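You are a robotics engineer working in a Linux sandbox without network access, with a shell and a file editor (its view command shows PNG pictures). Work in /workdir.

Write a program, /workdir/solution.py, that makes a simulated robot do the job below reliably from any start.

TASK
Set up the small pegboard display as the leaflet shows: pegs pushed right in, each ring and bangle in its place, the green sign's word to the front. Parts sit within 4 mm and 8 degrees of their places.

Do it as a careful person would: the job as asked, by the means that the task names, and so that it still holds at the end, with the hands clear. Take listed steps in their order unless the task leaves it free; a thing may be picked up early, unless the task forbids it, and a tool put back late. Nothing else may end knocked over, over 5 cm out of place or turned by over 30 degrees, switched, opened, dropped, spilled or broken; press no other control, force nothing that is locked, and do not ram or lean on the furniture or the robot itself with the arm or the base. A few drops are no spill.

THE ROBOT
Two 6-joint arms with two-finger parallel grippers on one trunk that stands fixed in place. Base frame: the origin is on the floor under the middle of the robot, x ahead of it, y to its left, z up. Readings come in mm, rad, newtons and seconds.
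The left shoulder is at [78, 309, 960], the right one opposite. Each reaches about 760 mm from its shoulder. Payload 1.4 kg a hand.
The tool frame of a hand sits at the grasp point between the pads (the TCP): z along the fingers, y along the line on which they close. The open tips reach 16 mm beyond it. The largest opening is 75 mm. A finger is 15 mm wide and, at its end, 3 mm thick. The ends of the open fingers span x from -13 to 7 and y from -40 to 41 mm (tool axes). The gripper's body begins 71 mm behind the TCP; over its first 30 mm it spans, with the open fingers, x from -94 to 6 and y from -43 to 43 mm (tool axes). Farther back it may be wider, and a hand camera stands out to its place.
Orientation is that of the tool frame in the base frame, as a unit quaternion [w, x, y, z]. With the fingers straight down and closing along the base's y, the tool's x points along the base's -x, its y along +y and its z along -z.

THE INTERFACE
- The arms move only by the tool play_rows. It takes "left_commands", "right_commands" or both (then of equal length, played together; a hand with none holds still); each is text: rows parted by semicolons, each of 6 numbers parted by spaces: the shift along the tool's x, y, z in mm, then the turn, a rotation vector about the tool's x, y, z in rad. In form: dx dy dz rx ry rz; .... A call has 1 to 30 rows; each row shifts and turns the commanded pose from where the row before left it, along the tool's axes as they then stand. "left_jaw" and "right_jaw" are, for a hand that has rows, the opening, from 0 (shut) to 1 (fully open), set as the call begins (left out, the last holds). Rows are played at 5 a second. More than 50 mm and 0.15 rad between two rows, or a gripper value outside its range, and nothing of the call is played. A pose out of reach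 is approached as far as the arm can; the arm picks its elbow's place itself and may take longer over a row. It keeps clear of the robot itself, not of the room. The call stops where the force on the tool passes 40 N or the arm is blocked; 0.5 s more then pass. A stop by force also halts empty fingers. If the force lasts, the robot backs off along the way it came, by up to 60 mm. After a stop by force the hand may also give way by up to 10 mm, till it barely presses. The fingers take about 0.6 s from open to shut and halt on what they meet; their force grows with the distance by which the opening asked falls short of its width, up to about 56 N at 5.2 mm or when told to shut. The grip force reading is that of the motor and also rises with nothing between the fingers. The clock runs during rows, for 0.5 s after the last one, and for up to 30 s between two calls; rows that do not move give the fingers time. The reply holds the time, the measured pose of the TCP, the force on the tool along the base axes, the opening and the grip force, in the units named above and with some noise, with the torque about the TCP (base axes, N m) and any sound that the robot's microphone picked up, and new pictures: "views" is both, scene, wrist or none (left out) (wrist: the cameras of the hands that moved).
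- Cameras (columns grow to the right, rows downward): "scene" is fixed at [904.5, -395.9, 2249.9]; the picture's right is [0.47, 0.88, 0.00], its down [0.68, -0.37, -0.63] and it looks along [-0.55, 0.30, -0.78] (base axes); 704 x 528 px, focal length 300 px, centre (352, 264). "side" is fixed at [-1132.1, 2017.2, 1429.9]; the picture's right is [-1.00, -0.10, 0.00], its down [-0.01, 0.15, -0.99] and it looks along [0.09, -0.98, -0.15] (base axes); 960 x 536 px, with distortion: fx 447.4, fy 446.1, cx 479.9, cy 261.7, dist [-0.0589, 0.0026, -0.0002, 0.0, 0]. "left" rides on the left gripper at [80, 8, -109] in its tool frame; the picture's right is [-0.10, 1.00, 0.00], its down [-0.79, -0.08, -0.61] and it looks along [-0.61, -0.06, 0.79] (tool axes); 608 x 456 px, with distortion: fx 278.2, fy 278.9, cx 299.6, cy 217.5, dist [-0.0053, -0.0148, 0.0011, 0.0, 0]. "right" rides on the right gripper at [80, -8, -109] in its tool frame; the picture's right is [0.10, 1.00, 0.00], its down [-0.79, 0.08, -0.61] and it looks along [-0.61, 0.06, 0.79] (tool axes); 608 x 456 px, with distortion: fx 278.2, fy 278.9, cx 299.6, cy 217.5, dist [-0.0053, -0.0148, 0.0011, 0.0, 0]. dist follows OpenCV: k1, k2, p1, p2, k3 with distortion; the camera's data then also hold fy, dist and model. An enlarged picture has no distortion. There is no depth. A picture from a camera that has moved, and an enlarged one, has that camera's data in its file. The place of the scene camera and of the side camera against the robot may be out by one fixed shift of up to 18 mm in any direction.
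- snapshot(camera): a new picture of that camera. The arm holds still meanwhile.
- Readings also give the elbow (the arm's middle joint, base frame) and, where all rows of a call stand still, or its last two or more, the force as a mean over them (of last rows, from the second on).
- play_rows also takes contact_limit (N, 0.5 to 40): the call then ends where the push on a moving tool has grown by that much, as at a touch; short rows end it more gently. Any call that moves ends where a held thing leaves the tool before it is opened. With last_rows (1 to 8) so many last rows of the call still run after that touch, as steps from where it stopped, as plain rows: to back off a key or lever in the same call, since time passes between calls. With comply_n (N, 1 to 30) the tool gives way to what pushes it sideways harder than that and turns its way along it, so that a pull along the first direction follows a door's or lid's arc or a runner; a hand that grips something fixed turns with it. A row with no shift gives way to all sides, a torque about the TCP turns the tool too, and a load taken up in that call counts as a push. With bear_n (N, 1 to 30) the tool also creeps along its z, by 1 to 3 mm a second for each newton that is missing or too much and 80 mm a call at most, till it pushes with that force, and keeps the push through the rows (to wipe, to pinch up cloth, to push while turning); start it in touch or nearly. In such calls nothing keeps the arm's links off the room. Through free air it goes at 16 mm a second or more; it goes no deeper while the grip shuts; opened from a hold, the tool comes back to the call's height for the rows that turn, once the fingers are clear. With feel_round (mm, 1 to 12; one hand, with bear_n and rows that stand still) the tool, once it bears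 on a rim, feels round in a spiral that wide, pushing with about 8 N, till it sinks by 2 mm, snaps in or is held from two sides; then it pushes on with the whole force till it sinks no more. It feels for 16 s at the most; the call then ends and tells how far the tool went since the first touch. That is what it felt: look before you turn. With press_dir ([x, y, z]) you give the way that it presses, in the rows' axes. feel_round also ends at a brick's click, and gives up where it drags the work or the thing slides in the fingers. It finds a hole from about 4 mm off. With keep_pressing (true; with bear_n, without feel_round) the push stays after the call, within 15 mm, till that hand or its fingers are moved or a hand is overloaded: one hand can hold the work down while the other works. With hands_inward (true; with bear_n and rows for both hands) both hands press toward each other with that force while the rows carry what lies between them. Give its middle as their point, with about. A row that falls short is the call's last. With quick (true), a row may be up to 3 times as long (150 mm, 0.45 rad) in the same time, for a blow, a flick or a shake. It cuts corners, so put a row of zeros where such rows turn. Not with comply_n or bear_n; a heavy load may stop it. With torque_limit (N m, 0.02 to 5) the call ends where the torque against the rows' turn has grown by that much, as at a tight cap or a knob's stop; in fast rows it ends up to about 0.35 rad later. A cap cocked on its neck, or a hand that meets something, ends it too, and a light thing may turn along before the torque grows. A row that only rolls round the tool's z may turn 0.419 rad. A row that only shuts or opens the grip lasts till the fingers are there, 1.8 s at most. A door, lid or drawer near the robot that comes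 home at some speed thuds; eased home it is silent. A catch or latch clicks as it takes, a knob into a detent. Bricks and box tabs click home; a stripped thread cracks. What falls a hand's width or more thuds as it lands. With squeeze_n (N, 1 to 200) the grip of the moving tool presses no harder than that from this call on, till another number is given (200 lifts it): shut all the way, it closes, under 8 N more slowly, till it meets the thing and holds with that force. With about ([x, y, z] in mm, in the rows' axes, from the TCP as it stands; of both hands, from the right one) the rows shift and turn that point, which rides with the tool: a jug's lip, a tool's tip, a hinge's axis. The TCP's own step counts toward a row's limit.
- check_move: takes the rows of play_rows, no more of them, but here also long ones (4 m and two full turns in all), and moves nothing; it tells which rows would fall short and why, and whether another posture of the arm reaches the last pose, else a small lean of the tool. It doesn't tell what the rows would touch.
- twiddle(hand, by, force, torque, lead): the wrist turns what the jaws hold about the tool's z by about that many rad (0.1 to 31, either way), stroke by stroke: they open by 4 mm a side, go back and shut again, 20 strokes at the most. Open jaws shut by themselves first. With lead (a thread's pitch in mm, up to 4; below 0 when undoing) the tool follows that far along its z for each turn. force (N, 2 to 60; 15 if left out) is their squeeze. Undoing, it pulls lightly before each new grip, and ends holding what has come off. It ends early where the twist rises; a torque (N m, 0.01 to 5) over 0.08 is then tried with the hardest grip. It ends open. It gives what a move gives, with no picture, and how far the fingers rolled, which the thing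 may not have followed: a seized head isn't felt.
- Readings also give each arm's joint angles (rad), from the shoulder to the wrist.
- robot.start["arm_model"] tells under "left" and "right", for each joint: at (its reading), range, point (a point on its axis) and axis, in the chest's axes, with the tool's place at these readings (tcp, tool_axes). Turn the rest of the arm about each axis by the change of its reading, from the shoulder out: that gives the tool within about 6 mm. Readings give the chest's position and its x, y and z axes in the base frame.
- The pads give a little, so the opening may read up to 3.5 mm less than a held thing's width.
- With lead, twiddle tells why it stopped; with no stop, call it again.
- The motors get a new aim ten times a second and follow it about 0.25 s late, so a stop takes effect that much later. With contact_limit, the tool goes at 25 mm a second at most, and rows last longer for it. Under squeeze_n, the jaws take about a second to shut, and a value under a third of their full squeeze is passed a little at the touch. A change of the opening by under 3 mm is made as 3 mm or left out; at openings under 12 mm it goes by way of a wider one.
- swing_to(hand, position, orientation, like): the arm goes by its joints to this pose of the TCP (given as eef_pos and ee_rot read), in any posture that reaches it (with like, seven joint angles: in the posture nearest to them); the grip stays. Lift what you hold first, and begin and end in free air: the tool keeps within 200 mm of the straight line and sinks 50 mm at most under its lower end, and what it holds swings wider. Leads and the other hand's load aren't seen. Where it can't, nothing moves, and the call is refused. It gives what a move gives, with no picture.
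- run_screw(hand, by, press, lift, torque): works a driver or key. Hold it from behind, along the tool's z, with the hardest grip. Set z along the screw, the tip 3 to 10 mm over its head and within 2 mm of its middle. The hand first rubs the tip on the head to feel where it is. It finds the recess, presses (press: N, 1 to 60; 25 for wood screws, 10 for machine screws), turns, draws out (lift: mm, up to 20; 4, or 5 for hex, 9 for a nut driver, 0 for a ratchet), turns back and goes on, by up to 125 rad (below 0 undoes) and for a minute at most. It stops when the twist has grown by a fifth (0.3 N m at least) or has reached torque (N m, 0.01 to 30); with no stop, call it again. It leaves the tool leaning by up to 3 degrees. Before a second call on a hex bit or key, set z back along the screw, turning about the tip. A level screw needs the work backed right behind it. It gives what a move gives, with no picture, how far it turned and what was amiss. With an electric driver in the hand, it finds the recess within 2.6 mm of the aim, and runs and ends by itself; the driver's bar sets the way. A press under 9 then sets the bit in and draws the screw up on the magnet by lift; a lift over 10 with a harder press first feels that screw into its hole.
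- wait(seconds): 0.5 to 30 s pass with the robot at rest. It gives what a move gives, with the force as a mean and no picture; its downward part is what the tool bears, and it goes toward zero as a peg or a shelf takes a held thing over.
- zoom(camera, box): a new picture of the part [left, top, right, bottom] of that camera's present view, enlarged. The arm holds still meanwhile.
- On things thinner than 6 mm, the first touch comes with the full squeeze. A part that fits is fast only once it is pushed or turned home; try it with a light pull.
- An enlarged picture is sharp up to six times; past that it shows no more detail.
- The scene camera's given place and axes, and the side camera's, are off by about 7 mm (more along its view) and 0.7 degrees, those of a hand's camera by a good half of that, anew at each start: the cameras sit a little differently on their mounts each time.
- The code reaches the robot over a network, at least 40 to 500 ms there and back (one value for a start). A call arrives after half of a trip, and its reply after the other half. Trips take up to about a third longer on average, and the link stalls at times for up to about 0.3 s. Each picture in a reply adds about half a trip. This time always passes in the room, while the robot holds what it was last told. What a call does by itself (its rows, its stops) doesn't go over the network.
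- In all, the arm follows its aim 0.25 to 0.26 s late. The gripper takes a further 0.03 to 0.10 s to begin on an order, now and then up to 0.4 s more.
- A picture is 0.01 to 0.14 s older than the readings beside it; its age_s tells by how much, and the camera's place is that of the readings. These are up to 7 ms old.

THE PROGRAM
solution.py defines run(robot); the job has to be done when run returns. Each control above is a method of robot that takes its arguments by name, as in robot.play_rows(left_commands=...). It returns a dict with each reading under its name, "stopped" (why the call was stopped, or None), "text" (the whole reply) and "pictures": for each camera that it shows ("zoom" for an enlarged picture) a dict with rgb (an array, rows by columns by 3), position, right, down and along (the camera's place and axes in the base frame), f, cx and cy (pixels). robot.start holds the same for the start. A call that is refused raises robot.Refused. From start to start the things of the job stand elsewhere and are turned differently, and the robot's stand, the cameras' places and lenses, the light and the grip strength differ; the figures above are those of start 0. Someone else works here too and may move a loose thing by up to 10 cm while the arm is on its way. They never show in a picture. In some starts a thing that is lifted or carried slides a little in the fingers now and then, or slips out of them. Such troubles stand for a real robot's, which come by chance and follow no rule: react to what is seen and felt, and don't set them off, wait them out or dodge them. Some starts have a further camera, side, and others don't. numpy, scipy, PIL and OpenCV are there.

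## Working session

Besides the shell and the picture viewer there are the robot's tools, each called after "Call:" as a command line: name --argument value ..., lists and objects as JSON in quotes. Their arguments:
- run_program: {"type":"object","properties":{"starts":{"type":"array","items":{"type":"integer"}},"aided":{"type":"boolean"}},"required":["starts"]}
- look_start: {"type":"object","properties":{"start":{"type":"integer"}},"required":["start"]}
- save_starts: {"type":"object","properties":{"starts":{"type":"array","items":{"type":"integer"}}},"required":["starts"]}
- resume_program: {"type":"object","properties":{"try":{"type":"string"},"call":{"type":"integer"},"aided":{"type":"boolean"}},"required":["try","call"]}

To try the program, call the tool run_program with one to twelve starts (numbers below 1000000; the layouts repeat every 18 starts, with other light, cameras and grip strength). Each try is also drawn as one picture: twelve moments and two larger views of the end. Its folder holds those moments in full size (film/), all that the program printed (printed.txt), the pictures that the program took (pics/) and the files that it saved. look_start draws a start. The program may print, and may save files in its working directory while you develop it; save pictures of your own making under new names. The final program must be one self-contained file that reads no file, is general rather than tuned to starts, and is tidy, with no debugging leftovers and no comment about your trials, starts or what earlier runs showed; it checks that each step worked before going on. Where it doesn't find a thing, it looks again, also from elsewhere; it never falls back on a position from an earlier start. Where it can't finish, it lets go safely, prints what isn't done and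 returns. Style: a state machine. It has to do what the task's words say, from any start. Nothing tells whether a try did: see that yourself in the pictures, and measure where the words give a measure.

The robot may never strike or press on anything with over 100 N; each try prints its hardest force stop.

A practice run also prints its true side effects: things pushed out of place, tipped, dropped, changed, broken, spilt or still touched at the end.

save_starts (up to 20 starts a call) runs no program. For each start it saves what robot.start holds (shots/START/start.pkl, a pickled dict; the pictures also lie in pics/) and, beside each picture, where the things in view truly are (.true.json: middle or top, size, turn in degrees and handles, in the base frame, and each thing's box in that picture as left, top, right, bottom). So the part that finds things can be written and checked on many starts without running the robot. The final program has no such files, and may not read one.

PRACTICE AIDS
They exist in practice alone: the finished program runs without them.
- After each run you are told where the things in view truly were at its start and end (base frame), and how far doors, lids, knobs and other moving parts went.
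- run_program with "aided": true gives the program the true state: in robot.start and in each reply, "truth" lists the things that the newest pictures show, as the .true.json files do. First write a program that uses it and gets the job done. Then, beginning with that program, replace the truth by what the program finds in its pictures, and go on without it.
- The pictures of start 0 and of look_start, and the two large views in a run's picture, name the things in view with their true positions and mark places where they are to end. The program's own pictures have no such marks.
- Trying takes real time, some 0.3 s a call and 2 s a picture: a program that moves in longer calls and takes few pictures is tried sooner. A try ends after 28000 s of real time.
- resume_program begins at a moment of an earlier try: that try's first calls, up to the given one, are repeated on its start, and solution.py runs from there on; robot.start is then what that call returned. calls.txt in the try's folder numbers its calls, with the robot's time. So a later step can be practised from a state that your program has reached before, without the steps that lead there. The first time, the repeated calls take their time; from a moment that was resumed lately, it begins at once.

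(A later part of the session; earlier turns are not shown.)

```bash
cd /workdir; tail -n +331 dev/job.py
```

```text
        cost, arm, grip, like = plan.pick() if self.aside is None else (np.inf, None, None, None)
        if arm is None:
            cost, arm, grip, like = plan.pick(plan.rests(self.aside))
        if arm is None:
            raise Trouble("no hand can take the %s" % thing.kind)
        if not self.approach(arm, thing, grip, lambda: source(bench, thing)[0], like):
            return State.PICK
        station = source(bench, thing)[0]
        arm.grip(0, grip.squeeze)
        if not holds(arm, grip):
            arm.grip(grip.opening)
            raise Lost(thing)
        attach(bench, thing, station.poses[like], arm, grip)
        self.exits[arm] = [moved(arm.pose, d) for d in station.way]
        self.withdraw(arm)
        return State.CARRY

    def carry(self):
        """Measures how the thing sits in the hand and decides how it gets on from there."""
        thing, plan = self.step.thing, self.transfer(min(0.7 + self.troubles[self.step] / 4, 1.2))
        arm = thing.holder
        self.inspect_hand(thing)
        grip = Grip(inv(thing.local), thing.grip.opening, thing.grip.width, places=thing.grip.places)
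        if self.aside is None:
            costs = plan.placing(arm, [grip])[0]
            if np.isfinite(costs.min()):
                self.goal, self.like = self.step, int(costs.argmin())
                return State.PLACE
            cost, *self.meeting = plan.handing(arm, grip)
            if np.isfinite(cost):
                return State.HAND_OVER
        rests = plan.rests(self.aside)
        costs = rate(arm, [grip], rests, plan.solids, plan.ease)[0]
        if np.isinf(costs.min()):
            raise Trouble("the %s cannot be set down" % thing.kind)
        self.goal, self.like = Goal(thing, None, rests.poses[costs.argmin()]), 0
        return State.PLACE

    def hand_over(self):
        bench, thing, (posture, grip, like) = self.bench, self.step.thing, self.meeting
        giver, taker = thing.holder, thing.holder.other
        self.travel(giver, posture)
        self.inspect_hand(thing)
        tool = thing.pose @ like @ grip.pose
        taker.grip(grip.opening, rows=2)
        self.travel(taker, tool @ shift(z=-55))
        self.exits[taker] = [tool @ shift(z=-55)]
        if not sight(bench, thing, [picture(taker, around(thing, 10))]):
            raise Lost(thing)
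        tool = thing.pose @ like @ grip.pose
        close_in(taker, tool, -3 * tool[:3, 2], 1.0)
        taker.grip(0)
        if not holds(taker, grip):
            taker.grip(grip.opening)
            raise Trouble("the other hand misses the %s" % thing.kind)
        opening, self.exits[taker] = thing.grip.opening, []
        attach(bench, thing, thing.pose @ like, taker, grip)
        unload(giver)
        giver.grip(opening)
        self.exits[giver] = [giver.pose @ shift(z=-55)]
        self.park(giver)
        return State.CARRY

    def place(self):
        bench, goal, thing = self.bench, self.goal, self.goal.thing
        arm = thing.holder

        def station():
            return goal.station(self.planned_board())

        def stops():
            return [moved(station().poses[self.like] @ inv(thing.local), d) for d in station().way]

        self.travel(arm, stops()[1])
        viewer = self.watcher(arm, goal)
        self.observe(viewer, goal)
        self.exits[arm] = stops()[1:]
        move(arm, stops()[0])
        for _ in range(3):
            self.observe(viewer, goal)
            if np.linalg.norm(thing.pose[:3, 3] - (stops()[0] @ thing.local)[:3, 3]) < 4.0:
                break
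            arm.settle(stops()[0], thing.local[:3, 3], 1.5, 30.0)
        self.exits[arm] = stops()
        place = station().poses[self.like]
        if goal.final and thing is bench.board:
            seat_board(arm, thing, place)
        elif goal.final and thing is bench.sign:
            seat_sign(arm, thing, place)
            self.centre_sign(arm, viewer, goal)
        elif goal.final and thing.kind == "peg":
            seat_peg(bench, arm, thing, lambda: station().poses[self.like])
        else:
            lower(arm, thing, place, *DESCENTS[thing.family] if goal.final else ())
        unload(arm)
        arm.rest()
        thing.put(goal.place if goal.final and thing.kind != "peg" else thing.pose, goal.host)
        goal.placed, self.inspected, self.viewer = True, False, viewer
        self.exits[arm] = list(station().backed(arm.pose))
        arm.grip(thing.grip.opening)
        if goal.final and thing.kind == "peg":
            return State.PRESS
        self.withdraw(arm)
        if goal.final:
            return State.CHECK
        self.viewer = None
        if self.observe(arm, goal) is False:
            raise Lost(thing)
        return State.CHOOSE

    def press(self):
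        """Pushes a peg right in, with the hand that has just had it if there is one."""
        bench, step, arm = self.bench, self.step, self.viewer
        if arm is None or not self.exits[arm]:
            cost, arm, grip, like = self.transfer().pick()
            if arm is None:
                raise Trouble("no hand gets at the peg")
            station = source(bench, step.thing)[0]
            hovers = list(station.backed(station.poses[like] @ grip.pose))
            self.travel(arm, hovers[1])
            self.exits[arm] = hovers
            self.observe(arm, step)
        press_peg(bench, arm, step.thing, step.place, min(1.5 * step.misses, 4))
        step.thing.put(step.place, step.host)
        self.withdraw(arm)
        self.viewer, self.inspected = arm, False
        return State.CHECK

    def centre_sign(self, arm, viewer, goal):
        """Slides the sign along the board's edge to the middle and presses it down."""
        sign = goal.thing
        for _ in range(3):
            self.observe(viewer, goal)
            off = (inv(goal.place) @ sign.pose)[:3, 3]
            if off[2] > 7:
                raise Trouble("the sign does not straddle the board")
            if abs(off[1]) < 1.0:
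                break
            axes = goal.place[:3, :3].T
            arm.settle(moved(goal.place @ inv(sign.local), UP), sign.local[:3, 3], 0.7, 40.0, axes * [[0.3], [1], [0.3]], 6)
        arm.forces = {"press": (sign.local[:3, 3], -3 * UP)}
        arm.rest()

    def check(self):
        """Measures whether a thing that has been let go sits in its place. A cone shows that only from the front."""
        step, thing, viewer, self.viewer = self.step, self.step.thing, self.viewer, None
        if viewer is None or thing.kind == "cone" or not self.observe(viewer, step):
            direction = self.planned_board()[:3, :3] @ (-1, 0.5 * (-1) ** self.troubles[step], 0.6)
            viewer = self.view_from(step.place[:3, 3], direction, 220.0, self.bench.screens(thing, step.host))
            if not self.observe(viewer, step):
                raise Lost(thing)
        step.done = step.sits(step.misses / 4) or step.misses >= 6
        return State.CHOOSE if step.done else self.redo(step)

    def redo(self, step):
        print("the %s is off by %.1f mm and %.0f degrees" % (step.thing.kind, *step.misfit()))
        self.step, step.done, step.misses = step, False, step.misses + 1
        step.placed = step.thing.kind == "peg" and step.misfit()[0] < 13
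        return State.PRESS if step.placed else State.PICK

    def inspect(self):
        """Measures all mounted parts with both cameras at once, and goes back to the first that is amiss."""
        bench, board, seen = self.bench, self.bench.board, {}
        self.step = None
        for arm in self.arms:
            self.park(arm)
        for arm in self.arms:
            direction = board.pose[:3, :3] @ (-1, 0.55 * arm.sign, 0.4)
            q = vantage(arm, apply(board.pose, (-30, 0, 15)), direction, 290.0, bench.solids(), TRUNK)
            if q is not None:
                arm.go(q, bench.solids())
                if not track(bench, board, [picture(arm, around(board, 10))]):
                    raise Lost(board)
                seen[arm] = board.pose
        for step in [s for s in self.steps[1:] if s.done and seen]:
            for thing in [step.host] * (step.thing.kind == "ring") + [step.thing]:
                if step.thing.kind != "cone":
                    views = [picture(arm, around(thing, 14)).corrected(board.pose @ inv(B)) for arm, B in seen.items()]
                    shows = track(bench, thing, views)
            if shows is False:
                step.done = False
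                return State.CHOOSE
            if not step.sits(0.6 + step.misses / 8) and step.misses < 6:
                return self.redo(step)
        self.inspected = True
        return State.CHOOSE

    def recover(self):
        """Backs out, and goes on from where things now are."""
        self.troubles[self.step] += 1
        if self.troubles[self.step] > PATIENCE:
            return State.FINISH
        if self.bench is None:
            return State.SURVEY
        for thing in [t for t in self.bench.things if t.holder]:
            arm = thing.holder
            arm.forces.pop("press", None)
            arm.rest(2)
            if not holds(arm, thing.grip):
                unload(arm)
                thing.put(thing.pose)
                self.step.placed, self.trouble = False, Lost(thing)
        for arm in self.arms:
            self.withdraw(arm)
        self.viewer = None
        if isinstance(self.trouble, Lost) and not self.trouble.thing.holder:
            self.missing = self.trouble.thing
            return State.SEARCH
        return self.resume()

    def resume(self):
        return State.CARRY if self.step and self.step.thing.holder else State.CHOOSE

    def search(self):
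        """Looks for a missing thing: at its place if it was mounted, round about, and then all over the bench."""
        bench = self.bench
        thing = bench.board if self.missing is bench.board.carrier else self.missing
        if thing.carrier is not None and self.still_mounted(thing):
            return self.resume()
        here, rise = np.r_[thing.pose[:2, 3], TABLE + 20], 0.4 if thing is bench.board else 1
        near = tuple(here[[0, 0, 1, 1]] + np.array([-1, 1, -1, 1]) * (130 + thing.shape.half.max()))
        close = [(here, direction) for direction in ((-0.3, 0, 1), (-0.6, -0.7, rise), (-0.6, 0.7, rise))]
        wide = [(np.array([x, y, TABLE]), (-0.3, -y / 600, 1)) for y in (-330, -110, 110, 330) for x in (300, 600)]
        views = []
        for area, lookouts in ((near, close), (BENCH, wide)):
            for point, direction in lookouts:
                with suppress(Trouble):
                    views.append(picture(self.view_from(point, direction, 260.0, bench.screens(thing))))
            if views and relocate(bench, thing, views, area):
                break
        else:
            raise Lost(thing)
        for step in self.steps:
            if step.thing is thing and thing.carrier is None:
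                step.placed = step.done = False
        if thing is bench.foot:
            self.prepared, self.corners = False, None
        self.missing = next((t for t in bench.riders(thing)[1:] if thing.carrier is None and not track(bench, t, views)), None)
        if self.missing is None:
            self.missing = thing
            return self.resume()
        return State.SEARCH

    def still_mounted(self, thing):
        """Looks from the front whether a thing is at its place after all."""
        bench = self.bench
        bearers = [t for t in (bench.board, bench.shelf, *bench.all("cone")) if thing in bench.riders(t)[1:]]
        for side in (0.1, -0.6, 0.6):
            with suppress(Trouble):
                direction = self.planned_board()[:3, :3] @ (-1, side, 0.5)
                arm = self.view_from(thing.pose[:3, 3], direction, 290.0, bench.screens(thing, *bearers))
                shows = [track(bench, t, [picture(arm, around(t, 25))]) for t in bearers + [thing]]
                if shows[-1]:
                    return True
        return False

    def finish(self):
        """Sets down whatever is still held, takes the hands away and tells what is left undone."""
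        for thing in [t for t in (self.bench.things if self.bench else []) if t.holder]:
            arm = thing.holder
            with suppress(Trouble):
                self.put_down(thing)
            arm.grip(thing.grip.opening)
        for arm in self.arms if self.bench else []:
            with suppress(Trouble):
                self.park(arm)
        for step in self.steps:
            if not (step.done and step.sits(1)):
                print("not done: the %s is not in its place" % step.thing.kind)

    def put_down(self, thing):
        arm, solids = thing.holder, self.bench.solids()
        spots = [T @ like for T in free_spots(thing, solids, self.bench.foot.pose) for like in thing.likes()]
        if spots:
            costs = rate(arm, [Grip(inv(thing.local), thing.grip.opening, 0)], Station(spots, [30 * UP]), solids)[0]
            if np.isfinite(costs.min()):
                self.travel(arm, moved(spots[costs.argmin()] @ inv(thing.local), 30 * UP))
                lower(arm, thing, spots[costs.argmin()])
        thing.put(thing.pose)
        unload(arm)


def run(robot):
    Job(robot).run()
```

```bash
cd /workdir; cat dev/find.py; cat dev/dbg.py; cat tmp/full.sh tmp/res.sh tmp/build.py
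```

```text
from see import *
#BEGIN


# ---------------------------------------------------------------- finding the parts

FLAT = np.eye(4)
# Shape, colour, period of the turn about the vertical in degrees, and the ways it may lie: (orientation, height).
KINDS = {"foot": (FOOT, "foot", 180, [(FLAT, 17.0)]),
         "board": (BOARD, "board", 180, [(FLAT, 125.0)]),
         "shelf": (SHELF, "shelf", 180, [(FLAT, 8.5)]),
         "sign": (SIGN, "green", 180, [(FLAT, 22.3)]),
         "peg": (PEG, "peg", 360, [(turn("y", 90), 19.0)]),
         "cone": (CONE, "cone", 0, [(FLAT, 24.0)]),
         "ring": (RING, "gold", 0, [(FLAT, 4.5)])}
KINDS.update({colour: (BANGLE, colour, 0, [(FLAT, 8.0)]) for colour in ("orange", "teal", "pink", "purple")})
COUNTS = {"peg": 6, "cone": 2, "ring": 2}
BENCH = (160, 860, -480, 520)
CELL = 2.0


def votes(picture, grid, views, boxes=(), steep=2):
    """Mean, over the views that see them, of a picture's values at the points of a grid."""
    total, weights = 0.0, 0.0
    for view in views:
        weight = (view.sample(view.open, grid) > 250) * np.abs(unit(grid - view.eye)[..., 2]) ** steep
        if len(boxes):
            weight[weight > 0] *= ~hidden(view.eye, grid[weight > 0], boxes)
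        if weight.any():
            total, weights = total + weight * view.sample(picture(view), grid), weights + weight
    return (total / (weights + 0.012 * len(views)) + 0 * grid[..., 0]).astype(np.float32)


def coloured(colour):
    return lambda view: likeness(tint(view.blurred(0.5)) - view.arm.grey, colour).astype(np.float32)


def holed(view):
    """Dark spots on the board's colour."""
    image = view.blurred(1.0)
    closed = cv2.morphologyEx(image, cv2.MORPH_CLOSE, np.ones((17, 17), np.uint8))
    around = cv2.erode(likeness(tint(closed) - view.arm.grey, "board"), np.ones((9, 9), np.uint8))
    return (np.clip((tint(closed) - tint(image))[..., 0] / 0.3, 0, 1) * around).astype(np.float32)


def stencil(shape, T):
    """Weights that score a shape's outline from above: positive on it, negative round it."""
    n = int((np.linalg.norm(shape.half) + 10) / CELL)
    grid = ground(-n * CELL, n * CELL + 1, -n * CELL, n * CELL + 1, CELL, 0)
    body = np.any([shape.inside(apply(inv(T), grid + z * UP)) for z in (-0.7 * shape.half.min(), 0, 3)], 0)
    away = cv2.distanceTransform(np.uint8(~body), cv2.DIST_L2, 3) * CELL
    rim = (away > 2.5) & (away < 9)
    return (body / body.sum() - rim / rim.sum()).astype(np.float32)


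def peaks(scores, poses, grid, count, half):
    """The best poses by a stack of score maps, one map for each orientation."""
    best, which, found = scores.max(0), scores.argmax(0), []
    for _ in range(count):
        at = np.unravel_index(best.argmax(), best.shape)
        found.append((float(best[at]), moved(poses[which[at]], grid[at] * [1, 1, 0])))
        best[Box(found[-1][1], half).distance(grid + found[-1][1][2, 3] * UP) < 12] = -1
    return found


def guesses(kind, views, area, count, boxes=()):
    """Rough poses of things of a kind within an area of the bench, with their scores."""
    shape, colour, period, ways = KINDS[kind]
    grid = ground(*area, CELL, 0)
    scores, poses = [], []
    for way, height in ways:
        turns = [shift(z=TABLE + height) @ turn("z", yaw) @ way for yaw in np.arange(-period / 2, period / 2 + 1e-6, 4)]
        if kind == "board":
            heights = {hole[2] for hole in HOLES.values()}
            maps = [votes(holed, grid + (TABLE + height + z) * UP, views, boxes, 0) for z in heights]
            vote = sum(cv2.GaussianBlur(cv2.dilate(m, np.ones((3, 3))), (0, 0), 2) for m in maps) / len(maps)
            for T in turns:
                steps = [(T[:3, :3] @ HOLES[0, column])[:2] / CELL for column in range(5)]
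                scores.append(sum(np.roll(vote, step.round().astype(int), (0, 1)) for step in steps) / 5)
        else:
            level = TABLE + height + {"foot": 12, "sign": 16, "cone": -18}.get(kind, 1)
            vote = votes(coloured(colour), grid + level * UP, views, boxes)
            scores += [cv2.filter2D(vote, -1, stencil(shape, pose(T[:3, :3])), borderType=cv2.BORDER_CONSTANT) for T in turns]
        poses += turns
    taken = np.any([box.distance(grid + (TABLE + 12) * UP) < 6 + shape.half.min() for box in boxes], 0)
    return peaks(np.array(scores) - taken, poses, grid, count, shape.half)


def resting_play(kind, T, reach, level=True):
    """How freely a thing on the bench may shift and turn in a fit, and the frame for that."""
    lift, lean = (1.0, 0.5) if level else (8.0, 2.0)
    if kind == "board":
        return [reach, reach, max(lift, 2), lean, 5.0, 5.0], T
    return [reach, reach, lift, lean, lean, 5.0], pose(p=T[:3, 3])


def refine(kind, T, views, boxes=(), reach=6.0, level=True):
    """Fits a thing that lies on the bench, from a rough pose."""
    play, frame = resting_play(kind, T, reach, level)
    return fit(*KINDS[kind][:2], T, views, play, reach, boxes, frame)


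def find(kind, views, area=BENCH, count=1, boxes=(), level=True):
    """Fits of the things of a kind that the views show in an area, the most trustworthy first."""
    shape, fits = KINDS[kind][0], []
    for score, T in guesses(kind, views, area, count + 6, boxes):
        if score < 0.2 or len(fits) > count + 1 - sum(f.support > 0.8 for f in fits) // count:
            break
        starts = [T]
        if kind in ("foot", "peg"):
            starts.append(moved(turn("z", 180) @ pose(T[:3, :3]), T[:3, 3]))
        if kind in ("sign", "shelf"):
            starts += [T @ shift(y=y) for y in (-10, 10)]
        if kind == "board":
            T = T @ shift(x=9 * np.sign(sum(T[:3, 0] @ (T[:3, 3] - v.eye) for v in views)))
            starts = [T @ shift(y=y) @ turn("y", lean) for y in (-45, 0, 45) for lean in (-3, 3)]
        best = max((refine(kind, S, views, boxes, 6.0 if level else 10.0, level) for S in starts), key=lambda f: f.support)
        best.score = score
        if not level or abs(best.pose[2, 3] - T[2, 3]) < 6:
            fits.append(best)
    fits.sort(key=lambda f: -f.support - f.score)
    return [f for n, f in enumerate(fits)
            if all(np.linalg.norm(f.pose[:3, 3] - g.pose[:3, 3]) > shape.half.min() + 8 for g in fits[:n])]


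def reframe(M, views):
    """Moves the whole calibrated frame."""
    for arm in {v.arm for v in views}:
        arm.base = M @ arm.base
    for view in views:
        view.place()


def lettering(T, side, views, boxes):
    """Contrast of the print on one face of the sign; an unseen face gets a value between blank and printed."""
    y, z = np.meshgrid(np.arange(-58.0, 59), np.arange(-9.0, 13))
    face = apply(T, np.stack([0 * y + side * SIGN.half[0], y, z], -1))
    total, weights = 0.027 * 0.005, 0.005
    for view in views:
        back = view.eye - face.mean((0, 1))
        detail = side * (back @ T[:3, 0]) / (back @ back) * view.f[0]
        seen = (view.sample(view.open, face) > 250) & ~hidden(view.eye, face.reshape(-1, 3), boxes).reshape(y.shape)
        if detail > 0.1 and seen.mean() > 0.6:
            light = tint(view.sample(view.rgb, face))[..., 0]
            marks = cv2.GaussianBlur(light - cv2.blur(light, (15, 1)), (0, 0), 1.3)
            total, weights = total + detail ** 2 * marks[seen].std(), weights + detail ** 2
    return total / weights


def level_by(things):
    """The move of the frame that puts fitted things (kind, pose) at their heights over a level bench."""
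    points = np.array([T[:3, 3] for _, T in things])
    middle = points.mean(0)
    rows = np.c_[np.ones(len(points)), points[:, 1] - middle[1], middle[0] - points[:, 0]]
    short = TABLE + np.array([KINDS[kind][3][0][1] for kind, _ in things]) - points[:, 2]
    rise, *tilt = least_squares(lambda x: rows @ x - short, np.zeros(3), loss="cauchy", f_scale=0.7).x
    return pose(rot(np.r_[tilt, 0]), middle + rise * UP) @ pose(p=-middle)


def inventory(views):
    """Levels the calibrated frame and finds the kit: a list of (kind, pose)."""
    feet = find("foot", views, level=False)
    if not feet:
        return []
    F = feet[0].pose
    reframe(shift(*F[:2, 3], TABLE + 17) @ turn("z", yaw_of(F)) @ inv(F), views)
    things, boxes = [], []
    for kind in KINDS:
        for found in find(kind, views, BENCH, COUNTS.get(kind, 1), boxes)[:COUNTS.get(kind, 1)]:
            if found.support > 0.45:
                things.append((kind, found.pose))
                boxes += [Box(found.pose, KINDS[kind][0].half)] * (kind in ("foot", "board"))

    def refined(level):
        return [(kind, refine(kind, T, views, boxes * (kind not in ("foot", "board")), 3.0, level).pose) for kind, T in things]

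    M = level_by([thing for thing in refined(False) if thing[0] != "board"])
    reframe(M, views)
    things, boxes = [(kind, M @ T) for kind, T in things], [Box(M @ box.pose, box.half) for box in boxes]
    return [(kind, faced(T, views, boxes) if kind == "sign" else T) for kind, T in refined(True)]


def faced(T, views, boxes):
    """The pose of the sign, turned so that its word is on the front face."""
    return T @ turn("z", 180) if lettering(T, 1, views, boxes) > lettering(T, -1, views, boxes) else T


def matted(view):
    tints = tint(view.blurred(1.0)) - view.arm.grey
    return np.float32((np.hypot(tints[..., 1], tints[..., 2]) < 0.075) & (tints[..., 0] < 0.22))
"development only: logs, marks and resumes"
import os; os.environ["OMP_NUM_THREADS"]=os.environ["OPENBLAS_NUM_THREADS"]="1"
import sys,os,time,pickle,traceback,json,glob; sys.path.insert(0,'/workdir/tmp')
import core,see,find,plan,act,job
from job import *
from rec import Rec
cv2.setNumThreads(1)
G=type('G',(),dict(E=None,robot=None,job=None,t0=time.time(),pic=0,stop=None,fits=[]))
SAVE_SIGHTS=True
NAME={'foot':'display foot','board':'small pegboard','shelf':'ring shelf','peg':'display peg','cone':'ring cone','ring':'wide band ring','bangle':'resin bangle','sign':'header sign'}
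def _lost(s,thing): Trouble.__init__(s,'the %s is not where it was'%getattr(thing,'kind','?')); s.thing=thing
Lost.__init__=_lost
def P(*a):
    with open('log.txt','a') as f: print('[%d]'%G.robot.n,*a,file=f)
def truth_of(thing,T=None):
    T=thing.pose if T is None else T
    c=[t for t in (G.robot.truth or []) if t['name']==NAME[thing.family] and 'centre' in t]
    if not c or G.E is None: return None
    p=apply(G.E,T[:3,3]); t=min(c,key=lambda t:np.linalg.norm(p-t['centre']))
    return t,p-t['centre']
def align(bench):
    src=[];dst=[]; G.E=np.eye(4)
    f=truth_of(bench.foot)
    if f is None: G.E=None; return
    G.E=pose(p=-f[1])
    for it in range(3):
        src=[];dst=[]
        for th in bench.things:
            r=truth_of(th)
            if r is not None and np.linalg.norm(r[1])<(16,6,3)[it] and th.kind!='board': src.append(th.pose[:3,3]); dst.append(r[0]['centre'])
        if len(src)<3: return
        src=np.array(src);dst=np.array(dst); a=src-src.mean(0); b=dst-dst.mean(0)
        R=turn('z',np.degrees(np.arctan2((a[:,0]*b[:,1]-a[:,1]*b[:,0]).sum(),(a[:,:2]*b[:,:2]).sum())))
        G.E=pose(p=dst.mean(0)*[1,1,0])@R@pose(p=-src.mean(0)*[1,1,0])
    P('aligned',len(src),np.abs(apply(G.E,src)-dst).max(0))
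_fit=see.careful_fit
def fit_(*a,**k):
    f=_fit(*a,**k); G.fits=G.fits[-8:]+[(f,a[:8])]; return f
act.careful_fit=fit_
_sight=act.sight
def sight_(bench,thing,views,*a,**k):
    T0=thing.pose; G.fits=[]; ok=_sight(bench,thing,views,*a,**k); f,args=min(G.fits,key=lambda x:np.abs(x[0].pose-thing.pose).sum()); r=truth_of(thing,f.pose); v=views[-1]
    fr=thing.holder.pose if thing.holder else np.eye(4)
    d=fr[:3,:3].T@(f.pose[:3,3]-T0[:3,3]); w=np.degrees(fr[:3,:3].T@log(f.pose[:3,:3]@T0[:3,:3].T))
    P('  sight',thing.kind,'held' if thing.holder else '','' if ok else 'FAILED','sup %.2f/%.2f n %d'%(f.support,f.edges,f.seen),'d',d.round(1),w.round(1),'' if r is None else 'err %s'%r[1].round(1))
    if not hasattr(v,'im'): v.im=v.rgb[...,::-1].copy(); v.no=G.robot.n
    p,px,n,b=outline(args[0],f.pose,v,args[6] if len(args)>6 else ())
    for u in px: cv2.circle(v.im,(int(u[0]*8),int(u[1]*8)),8,(0,0,255) if thing.holder else (0,255,0),-1,cv2.LINE_AA,3)
    cv2.imwrite('s%04d.jpg'%v.no,v.im)
    if SAVE_SIGHTS:
        import copy,types
        w=copy.copy(v); w.arm=types.SimpleNamespace(grey=v.arm.grey,name=v.arm.name); w.blurs={}; del w.im
        w.rgb=cv2.imencode('.png',v.rgb,[cv2.IMWRITE_PNG_COMPRESSION,1])[1]; w.open=cv2.imencode('.png',v.open)[1]
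        os.makedirs('sights',exist_ok=True)
        pickle.dump(dict(view=w,kind=thing.kind,args=args[:3]+(None,)+args[4:],pose=f.pose,held=bool(thing.holder),truth=r and r[0],E=G.E),open('sights/%d_%s.pkl'%(v.no,thing.kind),'wb'))
    return ok
act.sight=job.sight=sight_
_sunk=act.sunk
def sunk_(peg,view,place):
    r=_sunk(peg,view,place); P('  sunk %.1f'%r,apply(inv(place),apply(peg.pose,(0,0,38.8)))-[0,0,21.5],'tilt',np.degrees(inv(place)[:2,:3]@peg.pose[:3,2]).round(1)); return r
act.sunk=sunk_
_settle=Arm.settle
def settle_(s,*a,**k):
    n=G.robot.n; r=_settle(s,*a,**k); P('  settle %.2f in %d'%(r,G.robot.n-n)); return r
Arm.settle=settle_
_take=Arm.take
def take_(s,r):
    x=[l for l in r['text'].split('\n') if l.strip() and not l.startswith(('clock','left_','right_','chest','head','truth')) and 'joints allow' not in l]
    if r['stopped'] or x: P('  !',s.name,r['stopped'],' '.join(x)[:300])
    return _take(s,r)
Arm.take=take_
_grip=Arm.grip
def grip_(s,gap,*a,**k):
    _grip(s,gap,*a,**k)
    if gap==0: P('  grip',s.name,s.gap)
Arm.grip=grip_
def statics(j): return (j.bench.clutter+[a.postures for a in j.arms]) if j.bench else []
def mark(j,state):
    if j.bench is None: return
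    st=statics(j)
    if not os.path.exists('static.pkl'): pickle.dump((st,G.robot.start),open('static.pkl','wb'))
    class Pk(pickle.Pickler):
        def persistent_id(s,o):
            if o is G.robot: return 'robot'
            for k,x in enumerate(st):
                if o is x: return k
    for a in j.arms: a.reply=None
    os.makedirs('marks',exist_ok=True)
    f='marks/%d.pkl'%G.robot.n
    if not os.path.exists(f): Pk(open(f,'wb')).dump((j,state,G.E))
def unmark(folder,call,robot=None):
    st,start=pickle.load(open(folder+'/static.pkl','rb'))
    class U(pickle.Unpickler):
        def persistent_load(s,o): return robot if o=='robot' else st[o]
    j,state,E=U(open('%s/marks/%d.pkl'%(folder,call),'rb')).load()
    for t in j.bench.things: t.shape=KINDS[t.kind][0]
    return j,state,E,start
_enter=Job.enter
def enter_(j,state):
    mark(j,state); t=time.process_time()
    if G.stop and G.stop(j,state): return None
    P(state.name,j.step.thing.kind if j.step else '','%.0fs'%(time.time()-G.t0))
    n=_enter(j,state)
    if n is State.RECOVER: P('  TROUBLE',j.trouble,[f.name for f in traceback.extract_tb(j.trouble.__traceback__)][1:]); j.trouble.__traceback__=None
    if state is State.SURVEY and j.bench: align(j.bench); P('foot',spot_of(j.bench.foot.pose))
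    th=j.step.thing if j.step else None
    if state is State.INSPECT: P('  inspect',' '.join('%s %.1f/%.0f'%(s.thing.kind,*s.misfit()) for s in j.steps if s.placed))
    if state is State.PICK and th.holder: P('  by',th.holder.name,[g.pose.round(3).tolist() for g in GRIPS[th.family]].index(th.grip.pose.round(3).tolist()))
    if state is State.CHECK: P('  misfit %.1f mm %.1f deg'%j.step.misfit(),(inv(j.step.host.pose)@th.pose-j.step.local)[:3,3])
    if state is State.SLIDE: P('  foot',spot_of(j.bench.foot.pose),'goal',j.course[-1])
    return n
Job.enter=enter_
def begin(robot,stop=None):
    G.robot=Rec(robot); G.stop=stop; G.job=Job(G.robot)
    try: G.job.run()
    finally: G.robot.save()
def resume(robot,folder,call,stop=None,before=None):
    G.robot=Rec(robot); G.stop=stop
    G.job,state,G.E,G.robot.start=unmark('/workdir/runs/'+folder,call,G.robot); G.robot.n=call
    if before: state=before(G.job) or state
    try: G.job.run(state)
    finally: G.robot.save()
#!/bin/bash
# usage: full.sh 'stop expression'
cat > /workdir/solution.py <<EOT
import sys; sys.path.insert(0,'/workdir/dev')
from dbg import *
def run(robot):
    begin(robot,lambda j,s: $1)
EOT
#!/bin/bash
# usage: res.sh folder call 'stop expression' ['before statement']
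cat > /workdir/solution.py <<EOT
import sys; sys.path.insert(0,'/workdir/dev')
from dbg import *
def before(j):
    ${4:-pass}
def run(robot):
    resume(robot,'$1',$2,lambda j,s: $3,before)
EOT
import re,sys
head='''"""Sets up the pegboard display as the leaflet shows.

Both hand cameras first survey the bench. From these pictures the program finds the arms' true kinematics and all
parts of the kit. A state machine then takes the parts through the leaflet's steps. Each part is looked at before it
is taken, in the hand, over its place and after it has been let go; what is amiss is searched for or done again.
"""
from collections import Counter
from contextlib import suppress
from enum import Enum, auto

'''
parts=[open('/workdir/dev/core.py').read().rstrip()+'\n']
for m in ('cal','see','find','plan','act','job'):
    parts.append(open('/workdir/dev/%s.py'%m).read().split('#BEGIN\n',1)[1].rstrip()+'\n')
open(sys.argv[1] if len(sys.argv)>1 else '/workdir/solution.py','w').write(head+''.join(parts))
```

```bash
cd /workdir; cat dev/see.py; cat tmp/dry.py; cat tmp/ed.py tmp/show.sh
```

```text
from cal import *
#BEGIN


# ---------------------------------------------------------------- shapes of the parts

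def circle(centre, u, v, radius, n):
    """Points and tangents of a circle in the plane of the unit vectors u and v."""
    a = (np.arange(n) + 0.5)[:, None] * 2 * np.pi / n
    return centre + radius * (np.cos(a) * u + np.sin(a) * v), np.cos(a) * v - np.sin(a) * u


class Block:
    """A box about its middle, less some boxes (middle, half size) and bores (middle, axis, radius, half length)."""

    def __init__(self, size, cuts=(), bores=(), spacing=4.0):
        self.half, self.bores = np.array(size) / 2, bores
        self.cuts = [(np.array(c, float), np.array(h, float)) for c, h in cuts]
        points, tangents = [], []
        for middle, half in [(np.zeros(3), self.half)] + self.cuts:
            low, high = np.maximum(middle - half, -self.half), np.minimum(middle + half, self.half)
            for k, (along, u, v) in enumerate(np.roll(np.eye(3), -k, 0) for k in range(3)):
                n = max(3, int((high - low)[k] / spacing))
                line = (low[k] + (high - low)[k] * (np.arange(n) + 0.5) / n)[:, None] * along
                for corner in (a * u + b * v for a in (low, high) for b in (low, high)):
                    around = sum(self.inside(line + corner + 0.2 * (a * u + b * v)) * 1 for a in (-1, 1) for b in (-1, 1))
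                    points.append((line + corner)[around % 2 == 1])
                    tangents.append(np.tile(along, (len(points[-1]), 1)))
        for middle, axis, radius, length in bores:
            along, u, v = np.roll(np.eye(3), -axis, 0)
            for end in (-1, 1):
                if abs(middle[axis] + end * length) >= self.half[axis]:
                    centre = np.array(middle) * (1 - along) + end * along * self.half
                    for found, part in zip((points, tangents), circle(centre, u, v, radius, 12 + int(radius))):
                        found.append(part)
        self.points, self.tangents = np.vstack(points), np.vstack(tangents)

    def inside(self, p):
        solid = np.all(np.abs(p) < self.half, -1)
        for middle, half in self.cuts:
            solid &= np.any(np.abs(p - middle) > half, -1)
        candidates = p[solid]
        kept = np.ones(len(candidates), bool)
        for middle, axis, radius, length in self.bores:
            d = (candidates - middle) ** 2
            kept &= (d[:, axis] > length ** 2) | (d.sum(1) - d[:, axis] > radius ** 2)
        solid[solid] = kept
        return solid

    def edges(self, eye):
        return self.points, self.tangents, np.ones(len(self.points), bool)


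class Turned:
    """A body turned about z, from its outline of (radius, z) with z rising; it may have a bore."""

    def __init__(self, outline, bore=0.0, creases=()):
        self.r, self.z = np.array(outline, float).T
        self.bore, self.half = bore, np.array([self.r.max(), self.r.max(), self.z.max()])
        rims = list(outline) + ([(bore, self.z[0]), (bore, self.z[-1])] if bore else [])
        circles = [circle([0, 0, z], np.eye(3)[0], np.eye(3)[1], r, min(int(4 + 4 * r), 28 + int(r))) for r, z in rims]
        self.points, self.tangents = (np.vstack(part) for part in zip(*circles))
        self.sharp = np.concatenate([[k in creases or k >= len(outline)] * len(c[0]) for k, c in enumerate(circles)])

    def inside(self, p):
        r = np.hypot(p[..., 0], p[..., 1])
        return (r < np.interp(p[..., 2], self.z, self.r, 0, 0)) & (r > self.bore)

    def edges(self, eye):
        z = np.arange(self.z[0] + 0.4, self.z[-1], 1.5)
        r = np.interp(z, self.z, self.r)
        slope = (np.interp(z + 0.05, self.z, self.r) - r) / 0.05
        c = (r - slope * (z - eye[2])) / max(np.hypot(eye[0], eye[1]), 1e-6)
        z, r, slope, c = (np.tile(v[np.abs(c) < 1], 2) for v in (z, r, slope, c))
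        a = np.arctan2(eye[1], eye[0]) + np.arccos(c) * np.repeat([-1, 1], len(c) // 2)
        points = np.c_[r * np.cos(a), r * np.sin(a), z]
        tangents = unit(np.c_[slope * np.cos(a), slope * np.sin(a), np.ones(len(a))])
        return np.vstack([self.points, points]), np.vstack([self.tangents, tangents]), np.r_[self.sharp, z > 1e9]


HOLES = {(row, column): np.array([0.0, 90.0 - 45 * column, 82.5 - 45 * row]) for row in range(4) for column in range(5)}
FOOT = Block((125, 300, 34), [((8.25, 0, 17), (9.4, 130.7, 28))], spacing=5.0)
BOARD = Block((18, 260, 235), bores=[(h, 0, 5.0, 10) for h in HOLES.values()], spacing=4.0)
SHELF = Block((50, 140, 17), [((0, y, -8.5), (30, 7.7, 7)) for y in (-45, 45)],
              [((0, y, 8.5), 2, 15.8, 4) for y in (-36, 36)], 3.0)
SIGN = Block((31.5, 140, 44.6), [((0, 0, -22.3), (9.8, 80, 14))], spacing=3.0)
PEG = Turned([(6.3, -39), (9, -36), (9, -32), (7, -30.2), (7, 21.3), (4.9, 21.5), (4.9, 37.4), (3.6, 38.8)], 0, (0, 1, 2))
CONE = Turned([(12.5, -24), (13.9, -22.6), (13.9, -13.5), (4.35, 22), (1.2, 24)], 0, (0,))
RING = Turned([(10.6, -4.5), (11.4, -2.2), (11.4, 2.2), (10.6, 4.5)], 9.0, (3, 0))
RINGED = Turned([(12.5, -24), (13.9, -22.6), (13.9, -13.5), (8.8, 5.4), (10.6, 5.5), (11.4, 7.8), (11.4, 12.2), (10.6, 14.5),
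                 (9, 14.55), (6.35, 14.6), (4.35, 22), (1.2, 24)], 0, (0, 4, 7, 8))
BANGLE = Turned([(34.45, -8), (36.15, -4.3), (37.25, -1.2), (37.25, 1.2), (36.15, 4.3), (34.45, 8)], 31.65, (0, 5))


# ---------------------------------------------------------------- fitting a shape to pictures

def tint(rgb):
    """Brightness, redness and blueness, as logarithms."""
    r, g, b = np.moveaxis(np.log(np.asarray(rgb, np.float32) + 8), -1, 0)
    return np.stack([(r + g + b) / 3, r - g, b - g], -1)


# Hue and its tolerance in degrees, least and greatest saturation, against the grey of the mat.
COLOURS = {"foot": (-58, 14, 0.36, 0.8), "board": (-60, 22, 0.09, 0.27), "peg": (-51, 9, 0.36, 0.85),
           "pine": (-63, 12, 0.25, 0.7), "shelf": (-39, 12, 0.2, 0.55), "cone": (146, 18, 0.22, 2.0),
           "gold": (-62, 14, 0.15, 0.8), "orange": (-61, 12, 0.55, 3.0), "pink": (22, 16, 0.25, 3.0),
           "purple": (58, 16, 0.3, 3.0), "teal": (-175, 16, 0.3, 3.0), "green": (-148, 18, 0.15, 2.0)}


def likeness(tints, colour):
    """How well tints match a colour, from 0 to 1; None stands for any colour."""
    if colour is None:
        return np.ones(tints.shape[:-1])
    hue, tolerance, least, most = COLOURS[colour]
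    off = wrap(np.arctan2(tints[..., 2], tints[..., 1]) - np.radians(hue)) / np.radians(tolerance)
    saturation = np.maximum(np.hypot(tints[..., 1], tints[..., 2]), 1e-3)
    return 1 / (1 + off ** 4) / (1 + (least / saturation) ** 8) / (1 + (saturation / most) ** 8)


def balance(views):
    """Takes each camera's grey from the mat."""
    grid = ground(220, 700, -350, 250, 6, TABLE)
    for arm in {v.arm for v in views}:
        tints = np.vstack([tint(v.sample(v.rgb, grid))[v.sample(v.open, grid) > 250] for v in views if v.arm is arm])
        bins, counts = np.unique((tints[:, 1:] / 0.04).round(), axis=0, return_counts=True)
        arm.grey = np.median(tints[np.abs(tints[:, 1:] - 0.04 * bins[counts.argmax()]).max(1) < 0.06], 0)


def hidden(eye, points, boxes):
    return np.any([box.hides(eye, points) for box in boxes] + [np.zeros(len(points), bool)], 0)


def outline(shape, T, view, boxes):
    """Visible edge points of a shape: places, pixels, normals in the picture, and whether they bound the shape."""
    eye = apply(inv(T), view.eye)
    points, tangents, sharp = shape.edges(eye)
    world = apply(T, points)
    pixels = view.project(world)
    keep = np.all((pixels > 3) & (pixels < view.size - 4), 1) & ~hidden(view.eye, world, boxes)
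    keep[keep] = view.open[tuple(pixels[keep].astype(int).T[::-1])] > 0
    back = unit(eye - points)
    keep &= np.linalg.norm(np.cross(back, tangents), axis=1) > 0.25
    points, tangents, sharp, back = points[keep], tangents[keep], sharp[keep], back[keep]
    across = unit(np.cross(back, tangents))
    steps = np.geomspace(0.4, 2 * shape.half.max(), 16)[:, None, None]
    front = np.array([shape.inside(points + s * 0.2 * across + steps * back).any(0) for s in (-1, 1)])
    behind = np.array([shape.inside(points + s * 0.2 * across - np.r_[0 * steps[:1], steps] * back).any(0) for s in (-1, 1)])
    body = front | behind
    bound = body[0] != body[1]
    keep = bound | (sharp & ~front.all(0) & body[0])
    across *= np.where(body[1] & bound, -1, 1)[:, None]
    points, across, tangents = points[keep], across[keep], tangents[keep]
    pixels = view.project(apply(T, points))
    along = unit(view.project(apply(T, points + 0.1 * tangents)) - pixels)
    normals = along[:, ::-1] * [1, -1]
    normals *= np.sign((normals * (view.project(apply(T, points + 0.1 * across)) - pixels)).sum(1))[:, None]
    return points, pixels, normals, bound[keep]


def edge_candidates(view, colour, pixels, normals, bound, reach):
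    """The edges on each normal within the reach: offsets (px), strengths, and how well they suit the colour."""
    step = max(0.7, reach / 28)
    s = np.arange(-int(reach / step) - 4, int(reach / step) + 5) * step
    image = view.blurred(step * 0.7)
    lines = 0
    for side in (-1.2 * step, 0, 1.2 * step):
        at = ((pixels + side * normals[:, ::-1] * [1, -1])[:, None] + s[:, None] * normals[:, None]).astype(np.float32)
        lines = lines + cv2.remap(image, at[..., 0], at[..., 1], cv2.INTER_LINEAR, borderMode=cv2.BORDER_REPLICATE) / 3
    change = np.linalg.norm(lines[:, 2:] - lines[:, :-2], axis=-1)
    like = np.maximum(likeness(tint(lines) - view.arm.grey, colour), 0.7 * (colour == "board") * (lines.min(-1) > 215))
    peak, before, after = change[:, 3:-3], change[:, 2:-4], change[:, 4:-2]
    offsets = s[4:-4] + step * 0.5 * (before - after) / np.minimum(before + after - 2 * peak, -1e-6) * (peak >= before) * (peak > after)
    inner, outer = np.maximum(like[:, :-8], like[:, 2:-6]), like[:, 8:]
    if colour == "cone":
        # The glossy cone mirrors the room along its outline and shows its own colour only farther in.
        deep = (0.6 * pixels + 0.4 * pixels.mean(0))[None].astype(np.float32)
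        deep = tint(cv2.remap(image, deep[..., 0], deep[..., 1], cv2.INTER_LINEAR)) - view.arm.grey
        inner = np.maximum(inner, 0.8 * np.percentile(likeness(deep, colour), 75))
    belongs = np.where(bound[:, None], 0.3 * inner + 0.7 * np.clip(inner - outer, 0, 1), 0.6 * np.maximum(inner, outer))
    contrast = peak / (lines[:, 4:-4].mean(-1) + 40)
    return offsets, contrast ** 2 / (contrast ** 2 + 0.07 ** 2) * (peak >= before) * (peak > after), belongs + 0.03


class Fit:
    """A fitted pose, how many points of its outline were in view, and the shares of them that the pictures bear out:
    by an edge of the thing's colour (support), and by any edge at all."""

    def __init__(self, T, seen, support, edges):
        self.pose, self.seen, self.support, self.edges = T, seen, support, edges
        self.merit = 0.4 * support + 0.6 * edges


def fit(shape, colour, start, views, freedom, reach=6.0, boxes=(), frame=None, blind=False):
    """Moves a shape from its starting pose until its edges lie on those of the pictures; a blind fit takes any edge.

    freedom: standard deviations (mm, degrees) of the pose along and about the axes of the frame.
    A seventh unknown lets the whole outline swell or shrink, as bright parts of a picture spill over dark ones."""
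    frame = start if frame is None else frame
    prior = np.diag(1 / np.r_[freedom[:3], np.radians(freedom[3:]), 0.4] ** 2)
    axes, T, total = frame[:3, :3], start, np.zeros(6)
    for search in (reach, reach / 2, min(reach / 4, 1.5), 0.0):
        pivot = apply(T @ inv(start), frame[:3, 3])
        rows, candidates = [], []
        for view in views:
            points, pixels, normals, bound = outline(shape, T, view, boxes)
            if len(points) < 5:
                continue
            world = apply(T, points)
            slope = np.stack([((view.project(world + 0.1 * a) - pixels) * normals).sum(1) / 0.1 for a in np.eye(3)], 1)
            scale = np.median(np.linalg.norm(slope, axis=1))
            grain = max(0.8, 0.14 * scale)
            wide = max(search * scale, 4 * grain)
            offsets, edge, belongs = edge_candidates(view, colour, pixels, normals, bound, wide)
            plain, suited = edge * np.where(bound, 0.33, 0.6)[:, None], edge * belongs
            best = np.argsort(-(plain if blind else suited + 0.01 * edge), 1)[:, :5]
            rows.append(np.c_[slope @ axes, np.cross(world - pivot, slope) @ axes, bound] / grain)
            candidates.append([np.take_along_axis(values, best, 1) for values in (offsets / grain, plain, suited)]
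                              + [np.full((len(points), 1), wide / grain)])
        if not rows:
            return Fit(start, 0, 0.0, 0.0)
        J = np.vstack(rows)
        offsets, plain, suited, wide = (np.vstack(part) for part in zip(*candidates))
        step = np.zeros(7)
        for narrow in np.geomspace(0.5, 0.18, 10):
            sigma = np.maximum(wide * narrow, 0.9)
            weight = (plain if blind else suited) * np.exp(-0.5 * ((offsets - (J @ step)[:, None]) / sigma) ** 2)
            share = weight / (weight.sum(1, keepdims=True) + 0.12)
            w = share.sum(1) / sigma[:, 0] ** 2 / 4
            aim = (share * offsets).sum(1) / (share.sum(1) + 1e-9)
            step = np.linalg.solve(J.T @ (J * w[:, None]) + prior, J.T @ (w * aim) - prior @ np.r_[total, 0])
        total += step[:6]
        T = pose(rot(axes @ step[3:6]), pivot + axes @ step[:3]) @ pose(p=-pivot) @ T
    near = np.abs(offsets - (J @ step)[:, None]) < 2
    return Fit(T, len(J), *(float(np.mean((strength * near).max(1) > 0.2)) for strength in (suited, plain)))


def careful_fit(shape, colour, start, views, freedom, reach, boxes, frame, variants):
    """A fit that, unless it is beyond doubt, is weighed against blind ones and against those from varied poses."""
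    def fitted(T, search, blind=False):
        return fit(shape, colour, T, views, freedom, search, boxes, T @ inv(start) @ frame, blind)

    def worth(f):
        moves = np.linalg.norm(f.pose[:3, 3] - start[:3, 3])
        return f.merit + 0.03 * (f is first) - 0.03 * min(moves / reach, 2) - (f.seen < 0.6 * first.seen)

    first = fitted(start, reach)
    if first.merit > 0.93 or not first.seen:
        return first
    rivals = [first, fitted(start, 2.0, True), fitted(first.pose, 1.0, True), fitted(start, reach, True)]
    best = max(rivals, key=worth)
    if best.merit < 0.93:
        rivals += [fitted(T, 4.0, first.support < 0.6) for T in variants(best.pose)]
    return max(rivals, key=worth)
"dry run: ideal fake robot, perfect perception"
from ow import *
import job,act,core,traceback
from job import *
def send(s,commands,**o):
    COUNT[0]+=1
    commands=np.clip(commands,LOW+.004,HIGH-.004)
    s.rows(commands); q=commands[-1]; before=s.read
    r=q-s.bias-s.effort(q)/STIFFNESS; d=r-s.read; s.read=s.read+np.sign(d)*np.maximum(np.abs(d)-BAND,0)
    s.way=np.clip(s.way+(s.read-before)/.003,-1,1)
    if 'jaw' in o: s.gap=o['jaw']
    return True
COUNT=[0,0]
Arm.send=send
class Pic:
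    def corrected(s,by): return s
def pic(arm,points=None): COUNT[1]+=1; return Pic()
for m in(job,act): m.picture=pic; m.sight=lambda *a,**k:True
def holds(arm,grip): arm.gap=grip.width; return True
job.holds=act.holds=holds
job.seat_peg=lambda bench,arm,peg,place: move(arm,place()@shift(z=-3)@inv(peg.local))
_un=job.unload
def unl(a): J.last=a.q[2]; _un(a)
job.unload=unl
class J(Job):
    def __init__(s,L):
        b,A,_=world(L%18); arms=iter(A); job.Arm=lambda r,n:next(arms); Job.__init__(s,None); job.Arm=Arm
        s.bench=b; s.steps=leaflet(b); s.log=[]; s.rnd=np.random.default_rng(L)
        for a in A: a.base=shift(*s.rnd.normal(0,4,3)*(L>17))@a.base
        for a in s.arms: a.read=a.to_read(parked(a)); a.command=forward(a.stand,a.read)
    def enter(s,state):
        t=time.time()
        try: n=getattr(s,state.name.lower())()
        except Trouble as e:
            s.log.append('TROUBLE %s %s: %s @%s'%(state.name,s.step and s.step.thing.kind,e,[f.name for f in traceback.extract_tb(e.__traceback__)][1:])); pickle.dump((s.__dict__,state),open('dry%d.pkl'%L,'wb'))
            if s.step is None: return None
            th=s.step.thing
            if s.aside is not None or state in(State.PREPARE,State.SLIDE): return None
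            for a in s.arms: unload(a); s.exits[a]=[]; a.read=a.to_read(parked(a)); a.command=forward(a.stand,a.read)
            th.put(s.step.place,s.step.host); s.step.done=True; return State.CHOOSE
        th=s.step.thing if s.step else None; r=s.rnd.uniform(-1,1,6)
        if state in(State.PICK,State.HAND_OVER) and th.holder:
            k={'bangle':(3,1,3,4,4,2),'peg':(1,.3,1,2,4,0)}.get(th.family,(1.5,.3,1.5,1,2,1))*r
            th.local=pose(rot(np.radians(k[3:])),k[:3])@th.local
        if state is State.PLACE and th.kind=='board' and s.goal.final: s.bench.foot.put(s.bench.foot.pose@shift(-8+5*r[0],6+5*r[1])@turn('z',1.2+1.5*r[2]))
        if state is State.SLIDE: s.bench.foot.put(s.bench.foot.pose@shift(3*r[0],3*r[1])@turn('z',r[2]))
        if state is State.PLACE and s.goal.final and th.kind in('ring','cone','sign','board'): s.log.append('q%.1f'%s.last)
        if state is State.PICK and th.holder: s.log.append('| %s%s:%s%d'%('~' if s.aside is not None else '',th.kind,th.holder.name[0],GRIPS[th.family].index(th.grip)))
        if state is State.HAND_OVER: s.log.append('>')
        if state is State.SLIDE: s.log.append('slide%s'%spot_of(s.bench.foot.pose).round().tolist())
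        if state is State.PLACE and not s.goal.final: s.log.append('rest%s'%th.pose[:2,3].round().astype(int).tolist())
        if time.time()-t>15: s.log.append('(%s %.0fs)'%(state.name,time.time()-t))
        if len(s.log)>150: return None
        return n
for L in map(int,sys.argv[1:]):
    t0=time.time(); COUNT[:]=0,0; j=J(L)
    try: j.run(State.PREPARE)
    except Exception: traceback.print_exc()
    print('L%d'%L,' '.join(j.log).replace('TROUBLE','\n   TROUBLE'),COUNT,'%.0fs'%(time.time()-t0),flush=True)
def sub(f,*pairs):
    p='/workdir/dev/'+f; s=open(p).read()
    for a,b in zip(pairs[::2],pairs[1::2]):
        assert s.count(a)==1,(s.count(a),a)
        s=s.replace(a,b)
    open(p,'w').write(s)
def cut(f,a,b,new):
    p='/workdir/dev/'+f; s=open(p).read(); i=s.index(a); j=s.index(b,i+1) if b else len(s)
    open(p,'w').write(s[:i]+new+s[j:])
#!/bin/bash
# condensed log: show.sh RUN [from call]
awk -v c=${2:-0} -F'[][]' '$2>=c' /workdir/runs/$1/log.txt | grep -v "CARRY\|CHOOSE\|  grip\|  by " | sed 's/  */ /g; s/ sight//' | cut -c1-150
```

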